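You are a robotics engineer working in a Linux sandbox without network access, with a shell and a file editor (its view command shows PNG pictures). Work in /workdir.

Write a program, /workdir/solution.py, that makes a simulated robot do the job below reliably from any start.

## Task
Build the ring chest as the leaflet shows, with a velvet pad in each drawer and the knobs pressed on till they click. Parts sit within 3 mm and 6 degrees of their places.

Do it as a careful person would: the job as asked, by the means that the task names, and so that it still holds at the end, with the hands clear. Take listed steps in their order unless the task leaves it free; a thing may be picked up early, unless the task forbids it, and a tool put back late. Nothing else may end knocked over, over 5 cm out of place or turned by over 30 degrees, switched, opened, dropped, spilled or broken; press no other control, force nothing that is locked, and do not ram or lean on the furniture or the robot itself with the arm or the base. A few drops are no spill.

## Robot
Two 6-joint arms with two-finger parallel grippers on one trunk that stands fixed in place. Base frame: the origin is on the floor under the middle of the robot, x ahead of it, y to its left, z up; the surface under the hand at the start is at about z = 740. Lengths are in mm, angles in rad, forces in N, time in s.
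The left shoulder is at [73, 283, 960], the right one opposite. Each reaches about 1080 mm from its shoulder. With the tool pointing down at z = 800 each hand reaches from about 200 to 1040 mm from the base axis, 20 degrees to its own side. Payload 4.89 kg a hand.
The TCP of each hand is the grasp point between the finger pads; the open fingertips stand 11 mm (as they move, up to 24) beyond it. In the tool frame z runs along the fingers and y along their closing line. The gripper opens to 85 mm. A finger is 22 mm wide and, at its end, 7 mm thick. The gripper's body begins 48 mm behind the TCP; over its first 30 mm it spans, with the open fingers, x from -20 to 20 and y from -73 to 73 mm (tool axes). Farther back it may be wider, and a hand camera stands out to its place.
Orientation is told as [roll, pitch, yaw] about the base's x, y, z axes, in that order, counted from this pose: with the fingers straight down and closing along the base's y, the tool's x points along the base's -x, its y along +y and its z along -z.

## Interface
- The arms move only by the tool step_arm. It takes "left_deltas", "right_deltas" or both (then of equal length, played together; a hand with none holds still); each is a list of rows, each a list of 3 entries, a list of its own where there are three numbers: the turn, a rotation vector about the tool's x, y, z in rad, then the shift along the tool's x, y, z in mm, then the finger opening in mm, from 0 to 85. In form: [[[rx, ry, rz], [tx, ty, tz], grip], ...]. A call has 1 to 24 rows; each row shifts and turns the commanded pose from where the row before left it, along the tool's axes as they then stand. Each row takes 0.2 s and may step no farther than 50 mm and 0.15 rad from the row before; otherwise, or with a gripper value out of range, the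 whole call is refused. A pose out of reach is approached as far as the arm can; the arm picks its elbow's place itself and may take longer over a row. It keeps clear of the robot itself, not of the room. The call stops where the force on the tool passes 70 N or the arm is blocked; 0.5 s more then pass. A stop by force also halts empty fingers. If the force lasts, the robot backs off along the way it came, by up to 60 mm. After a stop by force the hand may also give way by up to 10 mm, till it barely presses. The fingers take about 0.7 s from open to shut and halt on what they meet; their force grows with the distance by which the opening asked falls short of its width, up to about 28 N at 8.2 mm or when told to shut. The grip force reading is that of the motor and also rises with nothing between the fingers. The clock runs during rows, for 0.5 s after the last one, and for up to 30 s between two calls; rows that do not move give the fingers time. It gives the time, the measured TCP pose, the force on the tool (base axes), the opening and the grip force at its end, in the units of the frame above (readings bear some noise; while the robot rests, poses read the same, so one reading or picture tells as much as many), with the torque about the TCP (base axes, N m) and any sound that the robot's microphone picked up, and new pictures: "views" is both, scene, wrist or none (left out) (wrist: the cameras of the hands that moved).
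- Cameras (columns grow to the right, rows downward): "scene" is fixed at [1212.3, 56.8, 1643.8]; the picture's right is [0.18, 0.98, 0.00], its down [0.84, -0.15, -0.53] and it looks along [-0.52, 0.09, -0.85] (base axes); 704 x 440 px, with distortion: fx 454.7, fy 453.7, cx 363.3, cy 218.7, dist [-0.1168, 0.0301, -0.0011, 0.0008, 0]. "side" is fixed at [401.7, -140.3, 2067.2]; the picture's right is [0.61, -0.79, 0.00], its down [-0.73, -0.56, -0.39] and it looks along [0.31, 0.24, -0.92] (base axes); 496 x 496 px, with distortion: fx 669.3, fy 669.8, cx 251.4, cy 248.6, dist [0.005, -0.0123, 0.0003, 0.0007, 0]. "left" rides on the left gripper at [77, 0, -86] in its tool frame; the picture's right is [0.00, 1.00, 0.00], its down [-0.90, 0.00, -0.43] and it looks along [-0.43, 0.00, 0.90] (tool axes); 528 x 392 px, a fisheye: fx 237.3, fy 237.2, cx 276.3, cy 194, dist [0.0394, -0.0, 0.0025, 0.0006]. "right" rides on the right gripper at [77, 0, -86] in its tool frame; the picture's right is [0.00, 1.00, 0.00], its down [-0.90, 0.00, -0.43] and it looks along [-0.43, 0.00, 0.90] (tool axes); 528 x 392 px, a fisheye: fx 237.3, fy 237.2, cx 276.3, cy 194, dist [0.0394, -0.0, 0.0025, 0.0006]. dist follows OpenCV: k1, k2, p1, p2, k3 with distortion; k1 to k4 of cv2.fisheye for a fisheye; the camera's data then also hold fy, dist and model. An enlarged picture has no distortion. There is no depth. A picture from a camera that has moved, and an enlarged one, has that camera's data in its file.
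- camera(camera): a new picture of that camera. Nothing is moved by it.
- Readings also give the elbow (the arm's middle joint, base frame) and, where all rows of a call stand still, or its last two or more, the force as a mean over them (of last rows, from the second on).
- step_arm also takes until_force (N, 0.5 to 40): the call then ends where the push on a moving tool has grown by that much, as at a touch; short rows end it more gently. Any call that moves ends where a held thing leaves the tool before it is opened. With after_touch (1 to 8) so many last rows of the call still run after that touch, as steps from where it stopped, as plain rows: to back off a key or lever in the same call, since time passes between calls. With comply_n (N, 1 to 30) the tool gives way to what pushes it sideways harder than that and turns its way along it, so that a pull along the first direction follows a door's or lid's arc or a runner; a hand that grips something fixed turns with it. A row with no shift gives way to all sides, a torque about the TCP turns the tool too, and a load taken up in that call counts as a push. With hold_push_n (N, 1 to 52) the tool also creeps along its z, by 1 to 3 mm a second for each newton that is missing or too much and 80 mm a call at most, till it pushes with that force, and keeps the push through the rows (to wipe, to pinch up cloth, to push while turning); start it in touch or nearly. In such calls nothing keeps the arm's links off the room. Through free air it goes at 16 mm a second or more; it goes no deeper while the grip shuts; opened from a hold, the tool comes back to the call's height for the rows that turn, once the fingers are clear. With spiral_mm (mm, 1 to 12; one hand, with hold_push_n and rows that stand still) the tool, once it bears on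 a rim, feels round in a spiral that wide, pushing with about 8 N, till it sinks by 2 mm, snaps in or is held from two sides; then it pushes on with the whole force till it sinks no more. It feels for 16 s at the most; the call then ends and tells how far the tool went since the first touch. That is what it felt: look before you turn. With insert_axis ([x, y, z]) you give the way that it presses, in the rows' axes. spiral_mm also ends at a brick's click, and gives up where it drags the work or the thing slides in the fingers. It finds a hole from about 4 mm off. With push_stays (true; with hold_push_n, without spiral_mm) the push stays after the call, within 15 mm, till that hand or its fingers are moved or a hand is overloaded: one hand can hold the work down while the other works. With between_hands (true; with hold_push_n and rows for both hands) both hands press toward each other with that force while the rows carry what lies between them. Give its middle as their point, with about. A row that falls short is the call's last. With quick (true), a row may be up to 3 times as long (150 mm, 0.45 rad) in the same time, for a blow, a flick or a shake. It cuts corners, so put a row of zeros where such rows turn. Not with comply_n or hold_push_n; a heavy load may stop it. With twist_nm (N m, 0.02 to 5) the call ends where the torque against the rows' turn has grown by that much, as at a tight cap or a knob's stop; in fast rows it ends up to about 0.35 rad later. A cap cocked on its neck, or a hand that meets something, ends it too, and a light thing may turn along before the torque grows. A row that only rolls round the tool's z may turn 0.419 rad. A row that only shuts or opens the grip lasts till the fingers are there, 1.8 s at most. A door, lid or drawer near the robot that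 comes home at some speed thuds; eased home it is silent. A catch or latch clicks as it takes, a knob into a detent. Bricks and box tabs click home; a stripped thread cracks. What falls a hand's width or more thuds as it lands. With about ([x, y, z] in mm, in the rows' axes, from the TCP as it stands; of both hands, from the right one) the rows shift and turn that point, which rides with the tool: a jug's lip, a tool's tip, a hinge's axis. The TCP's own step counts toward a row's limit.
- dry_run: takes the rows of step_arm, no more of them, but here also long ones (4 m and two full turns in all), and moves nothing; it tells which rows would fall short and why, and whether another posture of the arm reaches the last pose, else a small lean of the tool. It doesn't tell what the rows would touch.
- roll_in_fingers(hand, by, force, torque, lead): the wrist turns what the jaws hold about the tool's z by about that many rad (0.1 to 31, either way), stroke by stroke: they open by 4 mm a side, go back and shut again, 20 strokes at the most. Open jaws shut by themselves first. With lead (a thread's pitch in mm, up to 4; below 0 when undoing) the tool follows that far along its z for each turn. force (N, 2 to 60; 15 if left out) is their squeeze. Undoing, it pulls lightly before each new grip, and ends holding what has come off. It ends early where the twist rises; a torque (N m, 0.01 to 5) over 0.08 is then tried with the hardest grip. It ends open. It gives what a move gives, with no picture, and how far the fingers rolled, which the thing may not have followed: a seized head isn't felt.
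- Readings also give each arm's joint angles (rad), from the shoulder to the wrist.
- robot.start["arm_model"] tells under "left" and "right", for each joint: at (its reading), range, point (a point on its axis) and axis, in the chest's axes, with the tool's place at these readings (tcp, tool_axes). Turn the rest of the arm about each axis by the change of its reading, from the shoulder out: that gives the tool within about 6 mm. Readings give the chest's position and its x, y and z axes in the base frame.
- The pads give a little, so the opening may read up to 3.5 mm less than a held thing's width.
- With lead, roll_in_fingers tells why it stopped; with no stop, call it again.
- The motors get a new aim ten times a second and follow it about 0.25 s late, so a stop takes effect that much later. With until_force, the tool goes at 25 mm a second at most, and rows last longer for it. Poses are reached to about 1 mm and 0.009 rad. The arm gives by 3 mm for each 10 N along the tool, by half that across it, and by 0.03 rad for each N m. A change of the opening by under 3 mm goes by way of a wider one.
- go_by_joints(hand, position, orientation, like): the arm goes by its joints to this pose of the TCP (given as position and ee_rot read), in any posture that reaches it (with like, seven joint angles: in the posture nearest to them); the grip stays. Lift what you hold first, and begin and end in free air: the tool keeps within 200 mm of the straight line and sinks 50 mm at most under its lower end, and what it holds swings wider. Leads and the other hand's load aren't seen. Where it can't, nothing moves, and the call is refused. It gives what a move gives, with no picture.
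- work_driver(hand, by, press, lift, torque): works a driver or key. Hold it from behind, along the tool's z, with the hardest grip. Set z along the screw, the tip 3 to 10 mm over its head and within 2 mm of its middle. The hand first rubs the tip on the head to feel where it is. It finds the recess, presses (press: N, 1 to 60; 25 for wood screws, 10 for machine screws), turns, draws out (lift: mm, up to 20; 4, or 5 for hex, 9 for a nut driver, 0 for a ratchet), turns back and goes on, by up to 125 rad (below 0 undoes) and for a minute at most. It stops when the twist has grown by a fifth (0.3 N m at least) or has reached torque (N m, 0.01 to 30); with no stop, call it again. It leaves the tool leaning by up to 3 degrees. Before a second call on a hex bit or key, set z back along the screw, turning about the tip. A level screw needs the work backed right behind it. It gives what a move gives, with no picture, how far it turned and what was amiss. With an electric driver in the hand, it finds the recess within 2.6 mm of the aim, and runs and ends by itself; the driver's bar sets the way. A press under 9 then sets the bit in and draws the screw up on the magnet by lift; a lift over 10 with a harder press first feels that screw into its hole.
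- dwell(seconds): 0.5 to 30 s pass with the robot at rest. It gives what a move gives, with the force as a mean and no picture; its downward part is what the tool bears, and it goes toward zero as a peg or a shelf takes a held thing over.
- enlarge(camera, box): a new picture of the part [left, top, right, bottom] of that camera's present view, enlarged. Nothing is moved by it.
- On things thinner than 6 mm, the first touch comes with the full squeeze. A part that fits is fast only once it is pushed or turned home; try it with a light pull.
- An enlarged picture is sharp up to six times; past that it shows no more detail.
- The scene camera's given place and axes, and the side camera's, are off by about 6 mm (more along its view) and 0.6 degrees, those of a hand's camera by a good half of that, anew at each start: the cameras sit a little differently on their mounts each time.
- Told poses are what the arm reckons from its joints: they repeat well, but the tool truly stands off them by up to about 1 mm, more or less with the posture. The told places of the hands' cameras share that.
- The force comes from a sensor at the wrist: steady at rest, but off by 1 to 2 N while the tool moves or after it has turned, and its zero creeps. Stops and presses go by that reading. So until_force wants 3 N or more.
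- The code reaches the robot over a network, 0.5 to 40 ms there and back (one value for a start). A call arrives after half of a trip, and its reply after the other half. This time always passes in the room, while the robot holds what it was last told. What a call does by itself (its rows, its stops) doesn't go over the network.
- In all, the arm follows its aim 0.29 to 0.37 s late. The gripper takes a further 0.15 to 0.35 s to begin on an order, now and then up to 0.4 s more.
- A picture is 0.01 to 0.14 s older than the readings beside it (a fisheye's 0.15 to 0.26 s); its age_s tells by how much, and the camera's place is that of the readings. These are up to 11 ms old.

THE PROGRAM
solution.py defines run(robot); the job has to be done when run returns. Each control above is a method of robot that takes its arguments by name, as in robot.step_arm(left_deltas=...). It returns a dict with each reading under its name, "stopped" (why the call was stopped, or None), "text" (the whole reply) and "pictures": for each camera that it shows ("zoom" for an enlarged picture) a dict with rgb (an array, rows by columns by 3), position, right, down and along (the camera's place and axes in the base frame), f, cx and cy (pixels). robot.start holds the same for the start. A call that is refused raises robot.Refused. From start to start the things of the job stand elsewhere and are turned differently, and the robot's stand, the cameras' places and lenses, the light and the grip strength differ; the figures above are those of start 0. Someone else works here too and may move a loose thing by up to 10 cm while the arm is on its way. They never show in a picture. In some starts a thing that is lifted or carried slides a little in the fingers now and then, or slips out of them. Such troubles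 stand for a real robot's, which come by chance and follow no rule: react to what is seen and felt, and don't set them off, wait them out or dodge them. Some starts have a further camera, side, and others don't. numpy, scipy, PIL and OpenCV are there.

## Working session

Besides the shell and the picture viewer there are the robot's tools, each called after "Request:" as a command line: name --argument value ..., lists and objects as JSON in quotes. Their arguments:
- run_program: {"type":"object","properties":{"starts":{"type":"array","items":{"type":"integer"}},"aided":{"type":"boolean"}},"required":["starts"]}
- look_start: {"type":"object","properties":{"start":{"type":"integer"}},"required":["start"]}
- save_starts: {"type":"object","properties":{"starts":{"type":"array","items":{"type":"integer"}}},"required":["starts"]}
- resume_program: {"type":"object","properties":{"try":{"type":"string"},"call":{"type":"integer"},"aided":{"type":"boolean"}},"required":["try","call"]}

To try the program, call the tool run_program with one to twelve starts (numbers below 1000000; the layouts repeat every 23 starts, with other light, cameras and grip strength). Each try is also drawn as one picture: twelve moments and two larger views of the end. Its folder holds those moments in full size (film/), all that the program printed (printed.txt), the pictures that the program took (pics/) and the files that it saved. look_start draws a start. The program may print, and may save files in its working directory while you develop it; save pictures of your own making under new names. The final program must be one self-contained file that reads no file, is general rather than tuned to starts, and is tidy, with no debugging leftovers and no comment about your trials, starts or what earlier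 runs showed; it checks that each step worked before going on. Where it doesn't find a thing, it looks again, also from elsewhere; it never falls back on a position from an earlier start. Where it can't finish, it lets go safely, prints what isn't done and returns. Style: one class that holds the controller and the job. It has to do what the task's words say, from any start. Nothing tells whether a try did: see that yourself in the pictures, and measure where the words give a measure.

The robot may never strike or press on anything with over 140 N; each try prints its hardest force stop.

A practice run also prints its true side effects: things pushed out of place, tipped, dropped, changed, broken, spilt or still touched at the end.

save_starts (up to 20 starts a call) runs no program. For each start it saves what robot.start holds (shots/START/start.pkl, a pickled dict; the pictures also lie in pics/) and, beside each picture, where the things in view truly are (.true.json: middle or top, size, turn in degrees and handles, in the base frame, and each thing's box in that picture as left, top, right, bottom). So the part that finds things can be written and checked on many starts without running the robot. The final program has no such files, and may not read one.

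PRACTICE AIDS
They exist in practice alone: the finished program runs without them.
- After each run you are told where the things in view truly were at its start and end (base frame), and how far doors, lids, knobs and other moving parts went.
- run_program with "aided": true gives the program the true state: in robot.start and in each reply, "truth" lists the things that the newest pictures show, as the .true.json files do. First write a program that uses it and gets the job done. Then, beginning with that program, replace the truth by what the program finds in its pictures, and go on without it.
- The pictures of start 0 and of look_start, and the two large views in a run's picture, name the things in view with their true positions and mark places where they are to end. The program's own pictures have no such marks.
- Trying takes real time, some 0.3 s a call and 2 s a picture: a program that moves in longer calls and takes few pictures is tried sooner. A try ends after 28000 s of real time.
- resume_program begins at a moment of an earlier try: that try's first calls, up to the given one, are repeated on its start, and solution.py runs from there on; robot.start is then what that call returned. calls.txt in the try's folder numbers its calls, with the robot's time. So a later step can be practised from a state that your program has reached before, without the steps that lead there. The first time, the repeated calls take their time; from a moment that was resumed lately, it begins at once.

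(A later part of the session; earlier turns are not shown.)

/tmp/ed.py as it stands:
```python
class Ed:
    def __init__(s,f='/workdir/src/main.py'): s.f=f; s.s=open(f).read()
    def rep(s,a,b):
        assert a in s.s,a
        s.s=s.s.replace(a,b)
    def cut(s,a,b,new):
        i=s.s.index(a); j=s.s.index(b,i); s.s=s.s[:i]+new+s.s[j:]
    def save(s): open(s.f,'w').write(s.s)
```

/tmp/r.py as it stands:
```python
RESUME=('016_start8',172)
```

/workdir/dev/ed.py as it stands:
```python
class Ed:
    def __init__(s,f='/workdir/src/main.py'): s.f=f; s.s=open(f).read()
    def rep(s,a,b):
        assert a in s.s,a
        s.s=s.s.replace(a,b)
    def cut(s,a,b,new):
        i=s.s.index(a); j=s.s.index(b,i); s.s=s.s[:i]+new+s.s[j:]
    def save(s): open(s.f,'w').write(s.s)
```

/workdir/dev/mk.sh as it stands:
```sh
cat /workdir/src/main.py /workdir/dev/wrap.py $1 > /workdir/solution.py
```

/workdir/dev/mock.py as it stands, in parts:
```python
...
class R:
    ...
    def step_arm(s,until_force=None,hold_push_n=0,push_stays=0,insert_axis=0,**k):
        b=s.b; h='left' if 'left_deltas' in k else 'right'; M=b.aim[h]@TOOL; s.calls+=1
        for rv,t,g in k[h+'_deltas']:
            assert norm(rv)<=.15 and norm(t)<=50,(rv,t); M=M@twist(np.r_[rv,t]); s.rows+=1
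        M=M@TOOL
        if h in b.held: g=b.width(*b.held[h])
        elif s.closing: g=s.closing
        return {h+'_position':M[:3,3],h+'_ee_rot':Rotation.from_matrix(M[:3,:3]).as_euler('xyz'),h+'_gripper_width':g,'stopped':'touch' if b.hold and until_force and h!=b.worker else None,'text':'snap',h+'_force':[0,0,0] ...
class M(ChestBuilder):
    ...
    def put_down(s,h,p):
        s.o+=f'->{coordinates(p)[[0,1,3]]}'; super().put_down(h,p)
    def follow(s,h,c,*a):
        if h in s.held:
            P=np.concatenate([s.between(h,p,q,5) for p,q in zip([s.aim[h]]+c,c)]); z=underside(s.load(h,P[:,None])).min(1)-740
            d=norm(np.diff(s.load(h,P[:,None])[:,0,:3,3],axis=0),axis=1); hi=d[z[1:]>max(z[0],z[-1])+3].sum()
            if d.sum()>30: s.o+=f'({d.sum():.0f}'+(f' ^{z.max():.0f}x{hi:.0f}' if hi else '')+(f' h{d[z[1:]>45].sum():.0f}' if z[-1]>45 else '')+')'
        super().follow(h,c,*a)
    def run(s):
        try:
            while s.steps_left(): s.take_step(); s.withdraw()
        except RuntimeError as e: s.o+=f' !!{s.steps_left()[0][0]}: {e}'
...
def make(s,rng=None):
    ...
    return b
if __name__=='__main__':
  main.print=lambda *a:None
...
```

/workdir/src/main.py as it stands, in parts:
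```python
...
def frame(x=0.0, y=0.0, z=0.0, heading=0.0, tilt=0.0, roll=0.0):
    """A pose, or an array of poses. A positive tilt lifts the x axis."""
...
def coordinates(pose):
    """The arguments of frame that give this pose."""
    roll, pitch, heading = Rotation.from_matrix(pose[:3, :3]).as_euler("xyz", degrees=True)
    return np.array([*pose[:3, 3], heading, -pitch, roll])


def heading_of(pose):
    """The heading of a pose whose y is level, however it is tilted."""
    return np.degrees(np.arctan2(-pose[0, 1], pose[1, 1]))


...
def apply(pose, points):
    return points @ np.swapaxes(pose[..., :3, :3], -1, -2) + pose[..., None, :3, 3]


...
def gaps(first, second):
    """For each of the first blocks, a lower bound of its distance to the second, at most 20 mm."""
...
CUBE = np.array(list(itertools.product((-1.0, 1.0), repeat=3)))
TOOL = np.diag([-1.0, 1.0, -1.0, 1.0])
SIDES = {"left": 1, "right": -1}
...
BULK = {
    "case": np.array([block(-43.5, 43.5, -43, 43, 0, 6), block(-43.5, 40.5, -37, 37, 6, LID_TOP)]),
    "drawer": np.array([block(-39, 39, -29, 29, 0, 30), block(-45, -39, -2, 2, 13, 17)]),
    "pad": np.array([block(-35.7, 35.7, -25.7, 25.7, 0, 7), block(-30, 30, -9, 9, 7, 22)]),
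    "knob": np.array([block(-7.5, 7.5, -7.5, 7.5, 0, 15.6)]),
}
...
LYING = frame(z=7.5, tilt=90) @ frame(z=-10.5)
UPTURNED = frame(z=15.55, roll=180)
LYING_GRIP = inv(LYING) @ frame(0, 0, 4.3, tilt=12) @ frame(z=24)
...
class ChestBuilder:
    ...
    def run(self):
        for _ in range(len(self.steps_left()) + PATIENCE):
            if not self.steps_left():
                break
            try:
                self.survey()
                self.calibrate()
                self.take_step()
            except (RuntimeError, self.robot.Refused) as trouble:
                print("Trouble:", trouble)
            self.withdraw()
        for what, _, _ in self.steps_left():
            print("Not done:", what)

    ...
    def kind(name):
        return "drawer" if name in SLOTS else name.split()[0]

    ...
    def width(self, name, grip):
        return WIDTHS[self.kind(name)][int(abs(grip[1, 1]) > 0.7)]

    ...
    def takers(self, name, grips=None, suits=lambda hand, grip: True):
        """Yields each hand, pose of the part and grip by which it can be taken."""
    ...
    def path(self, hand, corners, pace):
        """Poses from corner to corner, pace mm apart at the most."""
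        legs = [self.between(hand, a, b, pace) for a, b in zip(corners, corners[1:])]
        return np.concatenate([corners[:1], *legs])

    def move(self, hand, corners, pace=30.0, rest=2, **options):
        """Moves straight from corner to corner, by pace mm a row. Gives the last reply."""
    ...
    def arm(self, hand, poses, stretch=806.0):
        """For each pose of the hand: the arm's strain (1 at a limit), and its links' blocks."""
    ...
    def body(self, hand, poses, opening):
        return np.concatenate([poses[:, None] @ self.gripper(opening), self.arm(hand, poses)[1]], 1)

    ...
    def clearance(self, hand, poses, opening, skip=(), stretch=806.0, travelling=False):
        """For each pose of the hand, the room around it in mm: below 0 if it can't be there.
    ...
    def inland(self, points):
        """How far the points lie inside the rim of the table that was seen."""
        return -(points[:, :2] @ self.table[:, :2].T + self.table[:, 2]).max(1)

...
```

```bash
cd /workdir && cat > dev/fuzz.py <<'E'
"""fuzz.py SEED... : whole job in the mock with moved and dropped parts"""
import sys,traceback,collections; sys.path[:0]=['src','dev']
from mock import *
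import mock
from multiprocessing import Pool
class Fz(ChestBuilder):
    def look(s,h,*a): return dict(hand=h)
    def solve_mount(s,*a): pass
    def interpret(s,v):
        s.parts={n:(frame(*p[:2,3],740) if n.startswith('knob') else p)@frame(*s.rng.normal(size=2)*1.5,0,s.rng.normal()*.7) for n,p in s.true.items()}
        return True
    def locate(s,n,v,*a,**k):
        if norm(s.parts[n][:2,3]-s.true[n][:2,3])>12: raise RuntimeError(f'{n} moved')
        t=s.true[n]
        if s.kind(n)=='pad' and t[:3,0]@s.parts[n][:3,0]<0: t=t@frame(heading=180)
        s.parts[n]=t; return t
    def locate_knob(s,n,v):
        t=s.true[n]
        if norm(s.parts[n][:2,3]-t[:2,3])>20: raise RuntimeError(f'{n} moved')
        if abs(t[2,2])>.5: t=frame(*t[:2,3],740,heading_of(s.parts[n]))@(UPTURNED if t[2,2]<0 else np.eye(4))
        s.parts[n]=t; return t
    def check_held(s,*a): return 0
    def check_lining(s,c,*a): s.lined.add(c)
    def standing_out(s,c,v): return 0
    def fit(s,k,p,*a,**kk): return p,1
    def free(s,n,p):
        o=[s.leaflet]+[q@BULK[s.kind(m)] for m,q in s.true.items() if m!=n]
        o+=[s.body(h,s.aim[h][None],30)[0] for h in SIDES if h not in s.held or s.held[h][0]!=n]
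        B=p@BULK[s.kind(n)]
        return gaps(B,np.concatenate(o)).min()>(2 if n not in s.true else 15) and s.inland(apply(B,CUBE).reshape(-1,3)).min()>5
    def meddle(s,n):
        if s.moves_left and s.rng.random()<.12:
            for _ in range(30):
                a=s.rng.uniform(0,6.3); r=s.rng.uniform(30,100); t=s.true[n]; c=t[:2,3]
                p=frame(*(c+r*np.array([np.cos(a),np.sin(a)])),0,s.rng.uniform(-20,20))@frame(*-c)@t
                if s.free(n,p): s.true[n]=p; s.moves_left-=1; s.o+=f' [mv {n} {p[:2,3]}]'; return
    def pick(s,h,n,p,g):
        s.o+=f' {n[0]}{n[-1] if n[-1].isdigit() else ""}{h[0].upper()}'; s.meddle(n); s.robot.closing=s.width(n,g)
        try: r=super().pick(h,n,p,g)
        finally: s.robot.closing=0
        if r: del s.true[n]
        return r
    def put_down(s,h,p):
        n=s.held[h][0]; s.o+=f'->{coordinates(p)[[0,1,3]]}'
        try: super().put_down(h,p)
        finally:
            if n in s.parts: s.true[n]=p
    def follow(s,h,c):
        if h in s.held and s.slips and s.rng.random()<.15 and s.held[h][0][0] in 'pk' and s.held[h][0]!='pink':
            n=s.held[h][0]; P=s.path(h,[s.aim[h],*c],10); P=P[s.rng.integers(len(P))]; q=P@s.held[h][1]
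            for _ in range(50):
                p=frame(*(q[:2,3]+s.rng.normal(size=2)*(25 if n[0]=='k' else 6)),740,heading_of(q)+s.rng.normal()*10)
                if n[0]=='k': p=p@frame(heading=s.rng.uniform(0,360))@[np.eye(4),LYING,LYING,UPTURNED][s.rng.integers(4)]
                if s.free(n,p):
                    del s.held[h]; s.true[n]=p; s.slips-=1; s.aim[h]=P; s.move(h,[]); s.o+=f' [slip {p[:2,3]} {p[2,2]:.0f}]'; raise RuntimeError('slip')
        super().follow(h,c)
    def escape(s,h): s.o+=' !!ESC'; super().escape(h)
def one(seed):
    mock.M=Fz; b=make(seed%23); b.rng=np.random.default_rng(seed); b.true=b.parts; b.parts={}; b.moves_left=2; b.slips=2; T=[]
    main.print=lambda *a:T.append(' '.join(map(str,a))); t=time.time()
    try: b.run()
    except Exception: T.append('Not done '+traceback.format_exc())
    bad=any('Not done' in x for x in T); T=collections.Counter(x[9:] for x in T if 'moved' not in x and 'slip' not in x and not x.startswith('Not done:'))
    return f"{'FAIL' if bad else 'odd' if T or '!!' in b.o else 'ok'} {seed} {time.time()-t:.0f}s {dict(T)} {b.o[:420]}"
if __name__=='__main__':
    seeds=eval(sys.argv[1])
    for r in Pool(2).imap(one,seeds): print(r,flush=True)
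E
sed -i 's/def follow(s,h,c,\*a):/def follow(s,h,c,*a):/' dev/mock.py
OMP_NUM_THREADS=1 timeout 570 python3 dev/fuzz.py 'range(46)' > /tmp/fz.txt; grep -c ^ok /tmp/fz.txt; grep -v ^ok /tmp/fz.txt
```

```text
0
FAIL 0 39s {"the lid wasn't felt under the fingers": 18}  p5L cL->[740. 120. -60.] gL->[716. 536.   5.] gL->[716. 536.   5.] gL->[716. 536.   5.] gL->[716. 536.   5.] gL->[716. 536.   5.] gL->[716. 536.   5.] gL->[716. 536.   5.] gL->[716. 536.   5.] gL->[716. 536.   5.] gL->[716. 536.   5.] gL [mv green [664. 562.]] gL [mv green [674. 640.]] gL->[674. 640.   1.] gL->[674. 640.   1.] gL->[674. 640.   1.] gL->[674. 640.   1.] gL->[674. 640.   1.] gL->[674. 640.   1.] gL->[6
FAIL 1 24s {"the lid wasn't felt under the fingers": 18}  p5L [mv pad 5 [667.  34.]] p5L [slip [720. 155.] 1] p5L cL->[800.  80. -15.] gL->[908. 274. -30.] gL->[908. 274. -30.] gL->[908. 274. -30.] gL->[908. 274. -30.] gL->[908. 274. -30.] gL->[908. 274. -30.] gL->[908. 274. -30.] gL->[908. 274. -30.] gL->[908. 274. -30.] gL->[908. 274. -30.] gL->[908. 274. -30.] gL->[908. 274. -30.] gL->[908. 274. -30.] gL->[908. 274. -30.] gL->[908. 274. -30.] gL->[908. 274. -30.] gL->[9
FAIL 2 41s {"the lid wasn't felt under the fingers": 18}  p3L cL->[800. -80. -30.] gL [mv green [681. 386.]] gL->[681. 386.  50.] gL->[681. 386.  50.] gL->[681. 386.  50.] gL->[681. 386.  50.] gL->[681. 386.  50.] gL->[681. 386.  50.] gL->[681. 386.  50.] gL->[681. 386.  50.] gL->[681. 386.  50.] gL->[681. 386.  50.] gL [mv green [707. 352.]] gL->[707. 352.  62.] gL->[707. 352.  62.] gL->[707. 352.  62.] gL->[707. 352.  62.] gL->[707. 352.  62.] gL->[707. 352.  62.] gL->[7
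FAIL 3 28s {"the lid wasn't felt under the fingers": 20}  p5L cL->[800. 160. -45.] gL->[699. 354. -18.] gL->[699. 354. -18.] gL->[699. 354. -18.] gL->[699. 354. -18.] gL->[699. 354. -18.] gL->[699. 354. -18.] gL->[699. 354. -18.] gL->[699. 354. -18.] gL->[699. 354. -18.] gL->[699. 354. -18.] gL->[699. 354. -18.] gL->[699. 354. -18.] gL->[699. 354. -18.] gL->[699. 354. -18.] gL->[699. 354. -18.] gL->[699. 354. -18.] gL->[699. 354. -18.] gL->[699. 354. -18.] gL->[699. 354. -
FAIL 4 67s {"the lid wasn't felt under the fingers": 18}  p3L cL [mv case [849. 196.]] cL->[820. 140. -45.] gL->[895. 388.  -9.] gL->[920. 390.  35.] gL->[920. 390.  35.] gL->[920. 390.  35.] gL->[920. 390.  35.] gL->[920. 390.  35.] gL->[920. 390.  35.] gL->[920. 390.  35.] gL->[920. 390.  35.] gL->[920. 390.  35.] gL->[920. 390.  35.] gL->[920. 390.  35.] gL->[920. 390.  35.] gL->[920. 390.  35.] gL [mv green [954. 409.]] gL->[954. 409.  42.] gL->[954. 409.  42.] gL->[95
FAIL 5 28s {"the lid wasn't felt under the fingers": 18}  p7L cL->[800. -60. -15.] gL->[675.  80.   6.] gL->[675.  80.   6.] gL->[675.  80.   6.] gL->[675.  80.   6.] gL->[675.  80.   6.] gL->[675.  80.   6.] gL->[675.  80.   6.] gL->[675.  80.   6.] gL [mv green [692.  30.]] gL->[680.  90.   8.] gL->[680.  90.   8.] gL->[680.  90.   8.] gL->[680.  90.   8.] gL->[680.  90.   8.] gL->[680.  90.   8.] gL->[680.  90.   8.] gL->[680.  90.   8.] gL->[680.  90.   8.] gL->[680.  
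FAIL 6 24s {"the lid wasn't felt under the fingers": 18}  p3L cL->[900.  60. -60.] gL->[929. 244. -25.] gL [mv green [942. 311.]] gL->[942. 311. -42.] gL [mv green [885. 278.]] gL->[885. 278. -57.] gL->[885. 278. -57.] gL->[885. 278. -57.] gL->[885. 278. -57.] gL->[885. 278. -57.] gL->[885. 278. -57.] gL->[885. 278. -57.] gL->[885. 278. -57.] gL->[885. 278. -57.] gL->[885. 278. -57.] gL->[885. 278. -57.] gL->[885. 278. -57.] gL->[885. 278. -57.] gL->[885. 278. -57.] gL->[8
FAIL 7 35s {"the lid wasn't felt under the fingers": 18}  p3L cL [mv case [900. 207.]] cL->[840. 140. -75.] gL->[983. 432. -27.] gL->[983. 432. -27.] gL->[983. 432. -27.] gL->[983. 432. -27.] gL [mv green [954. 458.]] gL->[954. 458. -21.] gL->[954. 458. -21.] gL->[954. 458. -21.] gL->[954. 458. -21.] gL->[954. 458. -21.] gL->[954. 458. -21.] gL->[954. 458. -21.] gL->[954. 458. -21.] gL->[954. 458. -21.] gL->[954. 458. -21.] gL->[954. 458. -21.] gL->[954. 458. -21.] gL->[95
FAIL 8 42s {"the lid wasn't felt under the fingers": 18}  p7L cL->[800. 140. -45.] gL->[731. 328.  -6.] gL->[731. 328.  -6.] gL->[731. 328.  -6.] gL->[731. 328.  -6.] gL [mv green [714. 246.]] gL->[710. 330.  44.] gL->[710. 330.  44.] gL->[710. 330.  44.] gL->[710. 330.  44.] gL->[710. 330.  44.] gL [mv green [742. 341.]] gL->[742. 341.  27.] gL->[742. 341.  27.] gL->[742. 341.  27.] gL->[742. 341.  27.] gL->[742. 341.  27.] gL->[742. 341.  27.] gL->[742. 341.  27.] gL->[7
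FAIL 9 37s {"the lid wasn't felt under the fingers": 19}  p7L cL->[900.  60. -60.] gL->[781. 413. -24.] gL->[781. 413. -24.] gL->[781. 413. -24.] gL->[781. 413. -24.] gL->[781. 413. -24.] gL->[781. 413. -24.] gL->[781. 413. -24.] gL->[781. 413. -24.] gL->[781. 413. -24.] gL->[781. 413. -24.] gL->[781. 413. -24.] gL->[781. 413. -24.] gL->[781. 413. -24.] gL->[781. 413. -24.] gL->[781. 413. -24.] gL->[781. 413. -24.] gL [mv green [712. 482.]] gL->[712. 482. -21.] gL->[712. 4
FAIL 10 43s {"the lid wasn't felt under the fingers": 17, 'there is no clear way for the left hand': 1}  p7L [mv pad 7 [857. -47.]] p7R gL->[685. 113. -10.] gL->[685. 113. -10.] gL [mv green [673.  64.]] gL->[673.  64.   1.] gL->[673.  64.   1.] gL->[673.  64.   1.] gL->[673.  64.   1.] gL->[673.  64.   1.] gL->[673.  64.   1.] gL->[673.  64.   1.] gL->[673.  64.   1.] gL->[673.  64.   1.] gL->[673.  64.   1.] gL->[673.  64.   1.] gL->[673.  64.   1.] gL->[673.  64.   1.] gL->[673.  64.   1.] gL->[673.  64.   1.] gL->[
FAIL 11 49s {"the lid wasn't felt under the fingers": 18}  p3L [mv pad 3 [937. 131.]] p7L cR->[880. -40. -75.] gL->[701. 415.   3.] gL->[701. 415.   3.] gL->[701. 415.   3.] gL->[701. 415.   3.] gL->[701. 415.   3.] gL->[701. 415.   3.] gL->[701. 415.   3.] gL->[701. 415.   3.] gL [mv green [716. 508.]] gL->[716. 508.  -6.] gL->[716. 508.  -6.] gL->[716. 508.  -6.] gL->[716. 508.  -6.] gL->[716. 508.  -6.] gL->[716. 508.  -6.] gL->[716. 508.  -6.] gL->[716. 508.  -6.] gL->[
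FAIL 12 32s {"the lid wasn't felt under the fingers": 18}  p3L cL->[840. 160. -75.] gL->[679. 275. -32.] gL->[679. 275. -32.] gL->[679. 275. -32.] gL->[679. 275. -32.] gL->[679. 275. -32.] gL->[679. 275. -32.] gL->[679. 275. -32.] gL->[679. 275. -32.] gL [mv green [714. 203.]] gL->[714. 203. -33.] gL->[714. 203. -33.] gL->[714. 203. -33.] gL->[714. 203. -33.] gL [mv green [703. 289.]] gL->[703. 289. -15.] gL->[703. 289. -15.] gL->[703. 289. -15.] gL->[703. 289. -15.] gL->[7
FAIL 13 34s {"the lid wasn't felt under the fingers": 18}  p7L cL->[800.  40. -30.] gL->[845. 220.   2.] gL->[845. 220.   2.] gL->[845. 220.   2.] gL->[845. 220.   2.] gL->[845. 220.   2.] gL->[845. 220.   2.] gL->[845. 220.   2.] gL->[845. 220.   2.] gL->[845. 220.   2.] gL [mv green [854. 263.]] gL->[854. 263. -10.] gL [mv green [868. 217.]] gL->[868. 217.  -0.] gL->[868. 217.  -0.] gL->[868. 217.  -0.] gL->[868. 217.  -0.] gL->[868. 217.  -0.] gL->[868. 217.  -0.] gL->[8
FAIL 14 42s {"the lid wasn't felt under the fingers": 18}  p3L cL->[900.  60. -60.] gL->[762. 505. -11.] gL [mv green [765. 452.]] gL->[765. 452. -19.] gL->[765. 452. -19.] gL->[765. 452. -19.] gL->[765. 452. -19.] gL->[765. 452. -19.] gL->[765. 452. -19.] gL->[765. 452. -19.] gL->[765. 452. -19.] gL->[765. 452. -19.] gL->[765. 452. -19.] gL->[765. 452. -19.] gL->[765. 452. -19.] gL->[765. 452. -19.] gL->[765. 452. -19.] gL [mv green [751. 487.]] gL->[751. 487.  -1.] gL->[7
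FAIL 15 42s {"the lid wasn't felt under the fingers": 18}  p5L cL->[800.   0. -15.] gL->[900. 193.   3.] gL->[900. 193.   3.] gL->[900. 193.   3.] gL->[900. 193.   3.] gL->[900. 193.   3.] gL->[900. 193.   3.] gL->[900. 193.   3.] gL->[900. 193.   3.] gL->[900. 193.   3.] gL->[900. 193.   3.] gL->[900. 193.   3.] gL->[900. 193.   3.] gL->[900. 193.   3.] gL->[900. 193.   3.] gL->[900. 193.   3.] gL [mv green [870. 171.]] gL->[870. 171. -14.] gL [mv green [891. 265.]] gL->[8
FAIL 16 27s {"the lid wasn't felt under the fingers": 18}  p3L cL->[840. 160. -60.] gL->[844. 454. -12.] gL->[844. 454. -12.] gL->[844. 454. -12.] gL [mv green [847. 494.]] gL [mv green [816. 495.]] gL->[816. 495. -39.] gL->[816. 495. -39.] gL->[816. 495. -39.] gL->[816. 495. -39.] gL->[816. 495. -39.] gL->[816. 495. -39.] gL->[816. 495. -39.] gL->[816. 495. -39.] gL->[816. 495. -39.] gL->[816. 495. -39.] gL->[816. 495. -39.] gL->[816. 495. -39.] gL->[816. 495. -39.] gL->[8
FAIL 17 31s {"the lid wasn't felt under the fingers": 18}  p3L cR->[820. -60. -60.] gL->[930. 198. -27.] gL->[930. 198. -27.] gL->[930. 198. -27.] gL->[930. 198. -27.] gL->[930. 198. -27.] gL->[930. 198. -27.] gL->[930. 198. -27.] gL->[930. 198. -27.] gL->[930. 198. -27.] gL->[930. 198. -27.] gL->[930. 198. -27.] gL->[930. 198. -27.] gL [mv green [904. 218.]] gL [mv green [889. 255.]] gL->[889. 255.  -3.] gL->[889. 255.  -3.] gL->[889. 255.  -3.] gL->[889. 255.  -3.] gL->[8
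FAIL 18 41s {"the lid wasn't felt under the fingers": 18}  p3L cL [mv case [870. 154.]] cL [mv case [921. 182.]] cL->[840. 160. -75.] gL->[939. 337.   1.] gL->[939. 337.   1.] gL->[939. 337.   1.] gL->[939. 337.   1.] gL->[939. 337.   1.] gL->[939. 337.   1.] gL->[939. 337.   1.] gL->[939. 337.   1.] gL->[939. 337.   1.] gL->[939. 337.   1.] gL->[939. 337.   1.] gL->[939. 337.   1.] gL->[939. 337.   1.] gL->[939. 337.   1.] gL->[939. 337.   1.] gL->[939. 337.   1.] gL->[939
FAIL 19 35s {"the lid wasn't felt under the fingers": 18}  p7L [mv pad 7 [963.  74.]] p7L cL [mv case [874. 278.]] cL->[860. 120. -60.] gL->[913. 375. -14.] gL->[913. 375. -14.] gL->[913. 375. -14.] gL->[913. 375. -14.] gL->[913. 375. -14.] gL->[913. 375. -14.] gL->[913. 375. -14.] gL->[913. 375. -14.] gL->[913. 375. -14.] gL->[913. 375. -14.] gL->[913. 375. -14.] gL->[913. 375. -14.] gL->[913. 375. -14.] gL->[913. 375. -14.] gL->[913. 375. -14.] gL->[913. 375. -14.] gL->[9
FAIL 20 29s {"the lid wasn't felt under the fingers": 18}  p3L cR->[ 840. -180.  -30.] gL->[815. 136.  -4.] gL->[815. 136.  -4.] gL [mv green [843. 173.]] gL->[843. 173. -14.] gL->[843. 173. -14.] gL->[843. 173. -14.] gL->[843. 173. -14.] gL->[843. 173. -14.] gL->[843. 173. -14.] gL->[843. 173. -14.] gL->[843. 173. -14.] gL->[843. 173. -14.] gL->[843. 173. -14.] gL->[843. 173. -14.] gL->[843. 173. -14.] gL->[843. 173. -14.] gL->[843. 173. -14.] gL->[843. 173. -14.] gL->[843
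FAIL 21 25s {"the lid wasn't felt under the fingers": 18}  p5L cL [mv case [886.  58.]] cR->[820.  60. -30.] gL->[732. 337. -13.] gL->[732. 337. -13.] gL [mv green [688. 374.]] gL->[688. 374.  -5.] gL->[688. 374.  -5.] gL->[688. 374.  -5.] gL->[688. 374.  -5.] gL->[688. 374.  -5.] gL->[688. 374.  -5.] gL->[688. 374.  -5.] gL->[688. 374.  -5.] gL->[688. 374.  -5.] gL->[688. 374.  -5.] gL->[688. 374.  -5.] gL->[688. 374.  -5.] gL->[688. 374.  -5.] gL->[688. 374.  -5.] gL->[68
FAIL 22 47s {"the lid wasn't felt under the fingers": 18}  p7L cL->[840. 160. -75.] gL->[687. 278.  19.] gL->[687. 278.  19.] gL->[687. 278.  19.] gL->[687. 278.  19.] gL [mv green [697. 233.]] gL->[697. 233.  25.] gL->[697. 233.  25.] gL->[697. 233.  25.] gL->[697. 233.  25.] gL->[697. 233.  25.] gL->[697. 233.  25.] gL->[697. 233.  25.] gL->[697. 233.  25.] gL->[697. 233.  25.] gL->[697. 233.  25.] gL->[697. 233.  25.] gL [mv green [729. 193.]] gL->[729. 193.  16.] gL->[7
FAIL 23 38s {"the lid wasn't felt under the fingers": 18}  p5L cL->[740. 120. -60.] gL->[716. 536.   5.] gL->[716. 536.   5.] gL->[716. 536.   5.] gL [mv green [695. 495.]] gL->[695. 495.  -4.] gL [mv green [722. 510.]] gL->[722. 510. -12.] gL->[722. 510. -12.] gL->[722. 510. -12.] gL->[722. 510. -12.] gL->[722. 510. -12.] gL->[722. 510. -12.] gL->[722. 510. -12.] gL->[722. 510. -12.] gL->[722. 510. -12.] gL->[722. 510. -12.] gL->[722. 510. -12.] gL->[722. 510. -12.] gL->[7
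FAIL 24 28s {"the lid wasn't felt under the fingers": 18}  p5L cL->[900.  40. -60.] gL->[908. 274. -30.] gL->[908. 274. -30.] gL->[908. 274. -30.] gL->[908. 274. -30.] gL->[908. 274. -30.] gL->[908. 274. -30.] gL->[908. 274. -30.] gL->[908. 274. -30.] gL->[908. 274. -30.] gL->[908. 274. -30.] gL->[908. 274. -30.] gL->[908. 274. -30.] gL->[908. 274. -30.] gL->[908. 274. -30.] gL->[908. 274. -30.] gL [mv green [925. 199.]] gL [mv green [898. 212.]] gL->[898. 212. -40.] gL->[8
FAIL 25 42s {"the lid wasn't felt under the fingers": 18}  p3L cL->[800. -80. -30.] gL->[703. 295.  32.] gL->[703. 295.  32.] gL [mv green [701. 371.]] gL->[701. 371.  33.] gL->[701. 371.  33.] gL [mv green [722. 448.]] gL->[722. 448.  35.] gL->[722. 448.  35.] gL->[722. 448.  35.] gL->[722. 448.  35.] gL->[722. 448.  35.] gL->[722. 448.  35.] gL->[722. 448.  35.] gL->[722. 448.  35.] gL->[722. 448.  35.] gL->[722. 448.  35.] gL->[722. 448.  35.] gL->[722. 448.  35.] gL->[7
FAIL 26 31s {"the lid wasn't felt under the fingers": 17}  p5L [slip [766.  59.] 1] p5L cL->[800. 160. -45.] gL->[699. 354. -18.] gL->[699. 354. -18.] gL->[699. 354. -18.] gL->[699. 354. -18.] gL [mv green [678. 265.]] gL->[680. 360.  -8.] gL->[680. 360.  -8.] gL->[680. 360.  -8.] gL->[680. 360.  -8.] gL->[680. 360.  -8.] gL->[680. 360.  -8.] gL->[680. 360.  -8.] gL->[680. 360.  -8.] gL->[680. 360.  -8.] gL->[680. 360.  -8.] gL->[680. 360.  -8.] gL->[680. 360.  -8.] gL->[68
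FAIL 27 62s {"the lid wasn't felt under the fingers": 18}  p3L cL->[820. 140. -45.] gL->[920. 390.  36.] gL->[920. 390.  36.] gL->[920. 390.  36.] gL->[920. 390.  36.] gL->[920. 390.  36.] gL->[920. 390.  36.] gL->[920. 390.  36.] gL->[920. 390.  36.] gL->[920. 390.  36.] gL->[920. 390.  36.] gL->[920. 390.  36.] gL->[920. 390.  36.] gL->[920. 390.  36.] gL->[920. 390.  36.] gL->[920. 390.  36.] gL [mv green [887. 323.]] gL->[887. 323.  22.] gL->[887. 323.  22.] gL->[887. 3
FAIL 28 33s {"the lid wasn't felt under the fingers": 19}  p7L cL->[800. -60. -15.] gL->[675.  80.   6.] gL->[675.  80.   6.] gL->[675.  80.   6.] gL->[675.  80.   6.] gL->[675.  80.   6.] gL->[675.  80.   6.] gL->[675.  80.   6.] gL->[675.  80.   6.] gL [mv green [717.  68.]] gL->[717.  68.  21.] gL->[710.  90.  21.] gL->[710.  90.  21.] gL->[710.  90.  21.] gL->[710.  90.  21.] gL->[710.  90.  21.] gL->[710.  90.  21.] gL->[710.  90.  21.] gL->[710.  90.  21.] gL->[710.  
FAIL 29 31s {"the lid wasn't felt under the fingers": 17}  p3L [slip [735. -19.] 1] p3L cL->[900.  60. -60.] gL [mv green [830. 252.]] gL->[860. 270. -22.] gL->[860. 270. -22.] gL->[860. 270. -22.] gL [mv green [791. 323.]] gL->[791. 323. -26.] gL->[791. 323. -26.] gL->[791. 323. -26.] gL->[791. 323. -26.] gL->[791. 323. -26.] gL->[791. 323. -26.] gL->[791. 323. -26.] gL->[791. 323. -26.] gL->[791. 323. -26.] gL->[791. 323. -26.] gL->[791. 323. -26.] gL->[791. 323. -26.] gL
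```

```bash
cd /workdir && python3 - <<'E'
import sys; sys.path.insert(0,'dev')
from ed import Ed
e=Ed('dev/mock.py')
e.rep("        M=M@TOOL\n","        M=M@TOOL\n        if b.hold and until_force and h!=b.worker: M=frame(z=12)@M\n")
e.save()
E
OMP_NUM_THREADS=1 timeout 570 python3 dev/fuzz.py 'range(46)' > /tmp/fz.txt; cut -d' ' -f1 /tmp/fz.txt | sort | uniq -c; grep -v ^ok /tmp/fz.txt | cut -c1-420 | head -12
```

```text
      8 FAIL
      1 odd
     37 ok
FAIL 8 12s {'there is no room for the next move': 10}  p7L cL->[800. 140. -45.] gL p5L cL p3L pL k0L k8L k9L [slip [710. -15.] -1] k9L k9L k9L k9L k9L k9L k9L k9L k9L k9L k9L k9L k9L k9L k9L [mv knob 9 [780.  31.]] k9L k9L k9L k9L [mv knob 9 [847.   1.]] k9L k9L k9L k9L k9L k9L k9L k9L k9L k9L k9L k9L k9L k9L k9L k9L k9L k9L k9L k9L k9L k9L k9L k9L k9L k9L k9L k9L k9L k9L k9L k9L k9L k9L k9L k9L k9L k9L k9L k9L k9L k
FAIL 10 18s {'there is no room for the next move': 11}  p7L [mv pad 7 [857. -47.]] p7R gL p5L [mv pad 5 [ 694. -259.]] p5L cL p3R->[ 710. -240.  -53.] p3L pL k0L k9L [slip [742. -65.] -1] k9L k9L k9L k9L k9L k9L k9L k9L k9L k9L k9L k9L k9L k9L k9L k9L k9L k9L k9L k9L k9L k9L k9L k9L k9L k9L k9L k9L k9L k9L k9L k9L k9L k9L k9L k9L k9L k9L k9L k9L k9L k9L k9L k9L k9L k9L k9L k9L k9L k9L k9L k9L k9L k9L k9L k9L k9L k9L 
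FAIL 22 13s {'there is no room for the next move': 10}  p7L cL->[840. 160. -75.] gL p3L cL p5R->[ 800. -180.   82.] p5L pL [mv pink [800. 526.]] pL k8L k0L [slip [774. 281.] 0] k0L k0L->[740. 330.  58.] [slip [764. 273.] -1] k0L [mv knob 10 [722. 228.]] k0L k0L k0L k0L k0L k0L k0L k0L k0L k0L k0L k0L k0L k0L k0L k0L k0L k0L k0L k0L k0L k0L k0L k0L k0L k0L k0L k0L k0L k0L k0L k0L k0L k0L k0L k0L k0L k0L k0L k0L k0L k0
FAIL 24 15s {'there is no room for the next move': 9}  p5L cL->[900.  40. -60.] gL p7L [slip [763. -27.] 1] p7L cL [mv cream [768. 495.]] cL p3L pL k9L k8L [slip [847. 134.] -1] k8L k8L k8L [mv knob 8 [909. 152.]] k8L k0L k8L k8L k8L k8L k8L k8L k8L k8L k8L k8L k8L k8L k8L k8L k8L k8L k8L k8L k8L k8L k8L k8L k8L k8L k8L k8L k8L k8L k8L k8L k8L k8L k8L k8L k8L k8L k8L k8L k8L k8L k8L k8L k8L k8L k8L k8L k8L k8L k8L k8
FAIL 30 15s {'there is no room for the next move': 9}  p3L cL->[840. 140. -75.] gL p7L cL p5L pL k8L [mv knob 8 [981. 363.]] k9L k8L [slip [826. 212.] 0] cL->[800. 120. -45.] k8L k0L k8L k8L->[830. 210.  72.] [slip [843. 231.] -1] k8L k8L k8L k8L k8L k8L k8L k8L k8L k8L k8L [mv knob 8 [781. 229.]] k8L k8L k8L k8L k8L k8L k8L k8L k8L k8L k8L k8L k8L k8L k8L k8L k8L k8L k8L k8L k8L k8L k8L k8L k8L k8L k8L k8L k8L k8L k
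FAIL 33 19s {'there is no room for the next move': 9}  p7L gL p5L cL p3R->[ 710. -240.  128.] p3L pL [mv pink [985. 369.]] pL k0L [slip [824. -64.] -1] k0L k0R k0R k0R k0R [mv knob 10 [875. -51.]] k0L k9L [slip [778. -74.] 0] k9L k9L->[ 680.   30. -101.] k0L k9L k0L k8L k0L k0L k0L k0L k0L k0L k0L k0L k0L k0L k0L k0L k0L k0L k0L k0L k0L k0L k0L k0L k0L k0L k0L k0L k0L k0L k0L k0L k0L k0L k0L k0L k0L k0L k0L k0L k0L k
FAIL 35 16s {'there is no room for the next move': 10}  p3L cL->[840. 160. -75.] gL p7L cL p5R->[ 710. -240.   82.] p5L pL k8L [mv knob 8 [797.  -5.]] k8L k9L [mv knob 9 [934. -32.]] k9L k0L [slip [719.  76.] -1] k0L k0L k0L k0L k0L k0L k0L k0L k0L k0L k0L k0L k0L k0L k0L k0L k0L k0L k0L k0L k0L k0L k0L k0L k0L k0L k0L k0L k0L k0L k0L k0L k0L k0L k0L k0L k0L k0L k0L k0L k0L k0L k0L k0L k0L k0L k0L k0L k0L k0L k0L k0L
odd 37 24s {'there is no room for the next move': 1}  p3L cL->[900.  60. -75.] gL p7L cL p5L pL k0L k8L k9L
FAIL 45 17s {'there is no room for the next move': 9}  p7L cL->[840. 160. -75.] gL p3L cL p5R->[ 800. -180.   82.] p5L [mv pad 5 [ 767. -175.]] p5L pL k8L [mv knob 8 [730. 123.]] k8L k0L k9R->[ 920. -150. -121.] k9L [slip [772. 198.] 1] k9L->[740. 210. 150.] [slip [700. 191.] -1] k9L k9L k9L k9L k9L k9L k9L k9L k9L k9L k9L k9L k9L k9L k9L k9L k9L k9L k9L k9L k9L k9L k9L k9L k9L k9L k9L k9L k9L k9L k9L k9L k9L k9L k9L
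```

```bash
cd /workdir && python3 - <<'E'
import sys; sys.path.insert(0,'dev')
from ed import Ed
e=Ed()
e.rep("UPTURNED = frame(z=15.55, roll=180)","UPTURNED = frame(z=15.55, tilt=180)")
e.rep("(LYING, inv(LYING) @ frame(-6.5, 0, 7.5, tilt=30) @ frame(z=24))]","(LYING, inv(LYING) @ frame(6.5, 0, 7.5, 180, tilt=30) @ frame(z=24))]")
e.save()
E
echo "RESUME=('025_start48',309)" > /tmp/r.py; sh dev/mk.sh /tmp/r.py
(OMP_NUM_THREADS=1 python3 dev/fuzz.py 'range(140)' > /tmp/fz.txt 2>&1 &) ; ls runs | tail -2
```

```text
025_start49
025_start51
```

Request:
resume_program --try "025_start48" --call 309

```text
start 48: the program ran to its end; ended at 1169 s after 170 calls; force stops 0; side effects: none; picture: runs/030_start48/film.png
truly, at the start (base frame, mm): ring chest case middle [929.0, 216.0, 796.0], turned -96.0 degrees; ring drawer middle [815.0, 280.0, 755.0], turned -85.0 degrees; velvet ring pad middle [714.0, 169.0, 751.0], turned -27.0 degrees; ring drawer middle [700.0, 293.0, 755.0], turned -58.0 degrees; velvet ring pad middle [723.0, -234.0, 751.0], turned -34.0 degrees; ring drawer middle [948.0, 381.0, 755.0], turned -115.0 degrees; velvet ring pad middle [864.0, 7.0, 751.0], turned 136.0 degrees; brass drawer knob middle [779.0, 135.0, 748.0], turned -170.0 degrees; brass drawer knob middle [935.0, -174.0, 748.0], turned -36.0 degrees; brass drawer knob middle [792.0, 15.0, 748.0], turned -152.0 degrees
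truly, at the end (base frame, mm): ring chest case middle [832.0, -105.0, 796.0], turned -121.0 degrees; ring drawer middle [826.0, -102.0, 761.0], turned -121.0 degrees; velvet ring pad middle [828.0, -103.0, 760.0], turned -120.0 degrees; ring drawer middle [826.0, -101.0, 795.0], turned -121.0 degrees; velvet ring pad middle [828.0, -103.0, 829.0], turned 60.0 degrees; ring drawer middle [826.0, -101.0, 830.0], turned -121.0 degrees; velvet ring pad middle [829.0, -102.0, 794.0], turned 59.0 degrees; brass drawer knob middle [788.0, -79.0, 761.0], turned 59.0 degrees; brass drawer knob middle [789.0, -78.0, 795.0], turned 59.0 degrees; brass drawer knob middle [788.0, -79.0, 830.0], turned -121.0 degrees
                                                                                                                                                                                                                                                                                                                                                                                                                                                                                                                                                                                                                                                                                                                                                                                                                                                                                                                                                                                                                                                                                                                                                                                                                                                                                                                                                                                                                                                                                                                                                                                                                                                                                                                                                  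                                                                                                                                                                                                                                                                                                                                                                                                                                                                                                                                                                                                                                                                                                                                                                                                                                   
END 3 3 3 641
```

```bash
cd /workdir; grep -E "Trouble|pick|put |lifted|=====" runs/030_start48/printed.txt | cut -c1-150 | head -30; cut -d' ' -f1 /tmp/fz.txt | sort | uniq -c; grep -v ^ok /tmp/fz.txt | cut -c1-330 | head -12
```

```text
#309 t=0 ===== the knob on the green drawer 0
#309 t=0 pick left knob 0 [751.77 -27.51 765.47 105.   -50.     0.  ]
#313 t=725.5     lifted, width 26.3 False
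#313 t=725.5 pick left knob 0 [ 743.12  -42.2   763.5  -165.    -60.     -0.  ]
#321 t=746.6     lifted, width 15.2 True
#321 t=746.6 put left [ 759.86   27.28  747.39    0.     90.   -165.  ]
#329 t=767.3 pick left knob 1 [772.97 145.48 766.28 120.   -50.    -0.  ]
#337 t=789.3     lifted, width 14.8 True
#369 t=868.5 ===== the knob on the cream drawer 219
#372 t=880.2 pick left knob 1 [ 756.3    28.21  765.48 -150.    -50.     -0.  ]
#375 t=896.7     lifted, width 26.3 False
#375 t=896.7 pick right knob 0 [ 926.65 -184.83  765.49 -120.    -50.      0.  ]
#385 t=918.1     lifted, width 14.8 True
#385 t=918.1 put right [ 830.   -210.    739.89 -120.     -0.      0.  ]
#391 t=933.1 pick left knob 0 [ 818.7  -210.    766.29 -180.    -50.      0.  ]
#399 t=949.5     lifted, width 14.8 True
#432 t=1030.6 ===== the knob on the pink drawer 438
#435 t=1042.4 pick left knob 0 [ 755.84   28.25  765.48 -150.    -50.     -0.  ]
#438 t=1058.7     lifted, width 25.5 False
#438 t=1058.7 pick left knob 0 [ 773.22   37.72  767.64 -163.42   12.     -0.  ]
#444 t=1068.2     lifted, width 14.8 True
#444 t=1068.2 put left [770.    30.   739.89  61.58  -0.     0.  ]
#450 t=1086.7 pick left knob 0 [ 760.37   24.08  766.29 -148.42  -50.      0.  ]
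#457 t=1103.1     lifted, width 14.8 True
      2 
      2 /workdir/src/main.py:633:
      4 FAIL
      2 odd
    134 ok
/workdir/src/main.py:633: UserWarning: Gimbal lock detected. Setting third angle to zero since it is not possible to uniquely determine all angles.
  self.put_down(hand, spot)
/workdir/src/main.py:633: UserWarning: Gimbal lock detected. Setting third angle to zero since it is not possible to uniquely determine all angles.
  self.put_down(hand, spot)
odd 30 19s {'there is no room for the next move': 1}  p3L cL->[840. 140. -75.] gL p7L cL p5L pL k8L [mv knob 8 [981. 363.]] k9L k8L [slip [826. 212.] 0] cL->[800. 120. -45.] k8L k0L k8L k8L->[830. 210.  72.] [slip [843. 231.] -1] k8L k8L->[823. 247.   0.] k8L cL->[780. 120. -30.] k8L->[800. 300.  90.] k8L
FAIL 33 21s {'there is no room for the next move': 9}  p7L gL p5L cL p3R->[ 710. -240.  128.] p3L pL [mv pink [985. 369.]] pL k0L [slip [824. -64.] -1] k0L k0R->[851. -55.   0.] k9L [slip [776. -54.] 0] k9L k9R [mv knob 9 [748.   7.]] k0L k9L k8L k0L k9L k9R->[680.  30. 113.] k9L k0L k0L k0L k0L k0L k0L k0L k0L k0L
odd 37 21s {'there is no room for the next move': 1}  p3L cL->[900.  60. -75.] gL p7L cL p5L pL k0L k8L k9L
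FAIL 60 217s {'there is no room for the next move': 19}  p3L cL [mv case [929. 269.]]
FAIL 63 16s {'there is no room for the next move': 9}  p3L [mv pad 3 [ 690. -162.]] p3L cR->[840. -60. -45.] gL [mv green [900. 215.]] gL p5R cL p7L pL k0L k9L [slip [892. 107.] 0] k9L k8L [slip [932. 164.] -1] k9L k8L k8L->[911. 145.   0.] k9L k8L cR->[840. -80. -30.] k9L->[860. 180.  78.] k9L k8L k8L k8L k8L k8L k8L k8L k8L
FAIL 70 17s {'there is no room for the next move': 10}  p5L cL->[780. 100. -15.] gL p7L cL p3L [mv pad 3 [ 804. -195.]] p3L [mv pad 3 [ 747. -261.]] p3R->[ 740. -270.  -22.] p3L pL k8L k9L [slip [792. -52.] -1] k0L k9L k9L->[790. -63.   0.] k9L k9L k9L k9L k9L k9L k9L k9L k9L
```

```bash
cd /workdir && cat > /tmp/d.py <<'E'
import sys; sys.path[:0]=['src','dev']
from fuzz import *
class G(Fz):
    def make_way(s,g,names=()):
        try: super().make_way(g,names)
        except RuntimeError:
            s.nf+=1
            if s.nf==2:
                print([f.name for f in traceback.extract_stack()[-4:]],names,{n:coordinates(p)[[0,1,3,4]] for n,p in s.parts.items()})
                for n,p in s.parts.items():
                    if n[0]=='k':
                        print('  ',n,heading_of(p),[(h,coordinates(q@g)) for h,q,g in s.takers(n)][:3])
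                        for h in SIDES: print('    ',h,100*s.arm(h,(p@LYING_GRIP)[None])[0],s.clearance(h,p@LYING_GRIP@frame(z=[0,70]),26,skip=[n]))
                raise KeyboardInterrupt
            raise
import fuzz,warnings; warnings.simplefilter('ignore')
fuzz.Fz=G; G.nf=0
for seed in (33,63,70,60):
    try: one(seed)
    except KeyboardInterrupt: pass
E
OMP_NUM_THREADS=1 python3 /tmp/d.py
```

```text
['take_step', 'mount_knob', 'fetch', 'make_way'] () {'case': array([ 809., -191.,  -73.,   -0.]), 'knob 10': array([851., -55.,   0.,  90.])}
   knob 10 150.15177293668702 []
     left [110.] [-1. -1.]
     right [100.] [ 8. -1.]
['take_step', 'mount_knob', 'fetch', 'make_way'] () {'knob 8': array([911., 145.,   0.,  90.]), 'case': array([840., -80., -30.,  -0.])}
   knob 8 -149.56728519468172 []
     left [103.] [-1. -1.]
     right [122.] [-1. -1.]
['take_step', 'mount_knob', 'fetch', 'make_way'] () {'case': array([780., 100., -15.,  -0.]), 'knob 9': array([790., -63.,   0.,  90.])}
   knob 9 -164.69514754971314 []
     left [101.] [-1. -1.]
     right [110.] [-1. -1.]
['take_step', 'shelve_drawer', 'arrange_case', 'make_way'] ['case'] {'case': array([ 927.,  267., -116.,   -0.]), 'cream': array([681., 341.,  -5.,  -0.]), 'green': array([763., 504., -10.,  -0.]), 'pad 5': array([ 739., -171.,  -54.,   -0.]), 'pink': array([944., 429.,  10.,  -0.]), 'pad 7': array([737., 119.,  -3.,  -0.]), 'knob 8': array([861., 228.,  -1.,  -0.]), 'knob 9': array([781., 247.,   0.,  -0.]), 'knob 10': array([744.,  -1.,   0.,  -0.])}
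   knob 8 -0.7997644474879482 [('left', array([ 853.,  220.,  766., -136.,  -50.,   -0.])), ('left', array([ 855.,  219.,  766., -121.,  -50.,    0.])), ('left', array([ 858.,  217.,  766., -106.,  -50.,    0.]))]
     left [130.] [-1. -1.]
     right [150.] [-1. -1.]
   knob 9 0.3762587649946941 [('left', array([ 773.,  239.,  766., -135.,  -50.,    0.])), ('left', array([783., 258., 766.,  75., -50.,   0.])), ('left', array([773., 255., 766., 135., -50.,   0.]))]
     left [120.] [-1. -1.]
     right [143.] [-1. -1.]
   knob 10 0.25501433217069003 [('left', array([ 734.,   -7.,  766., -150.,  -50.,    0.])), ('left', array([741.,  10., 766., 105., -50.,   0.])), ('left', array([739.,   9., 766., 120., -50.,   0.]))]
     left [124.] [-1. -1.]
     right [124.] [-1. -1.]
```

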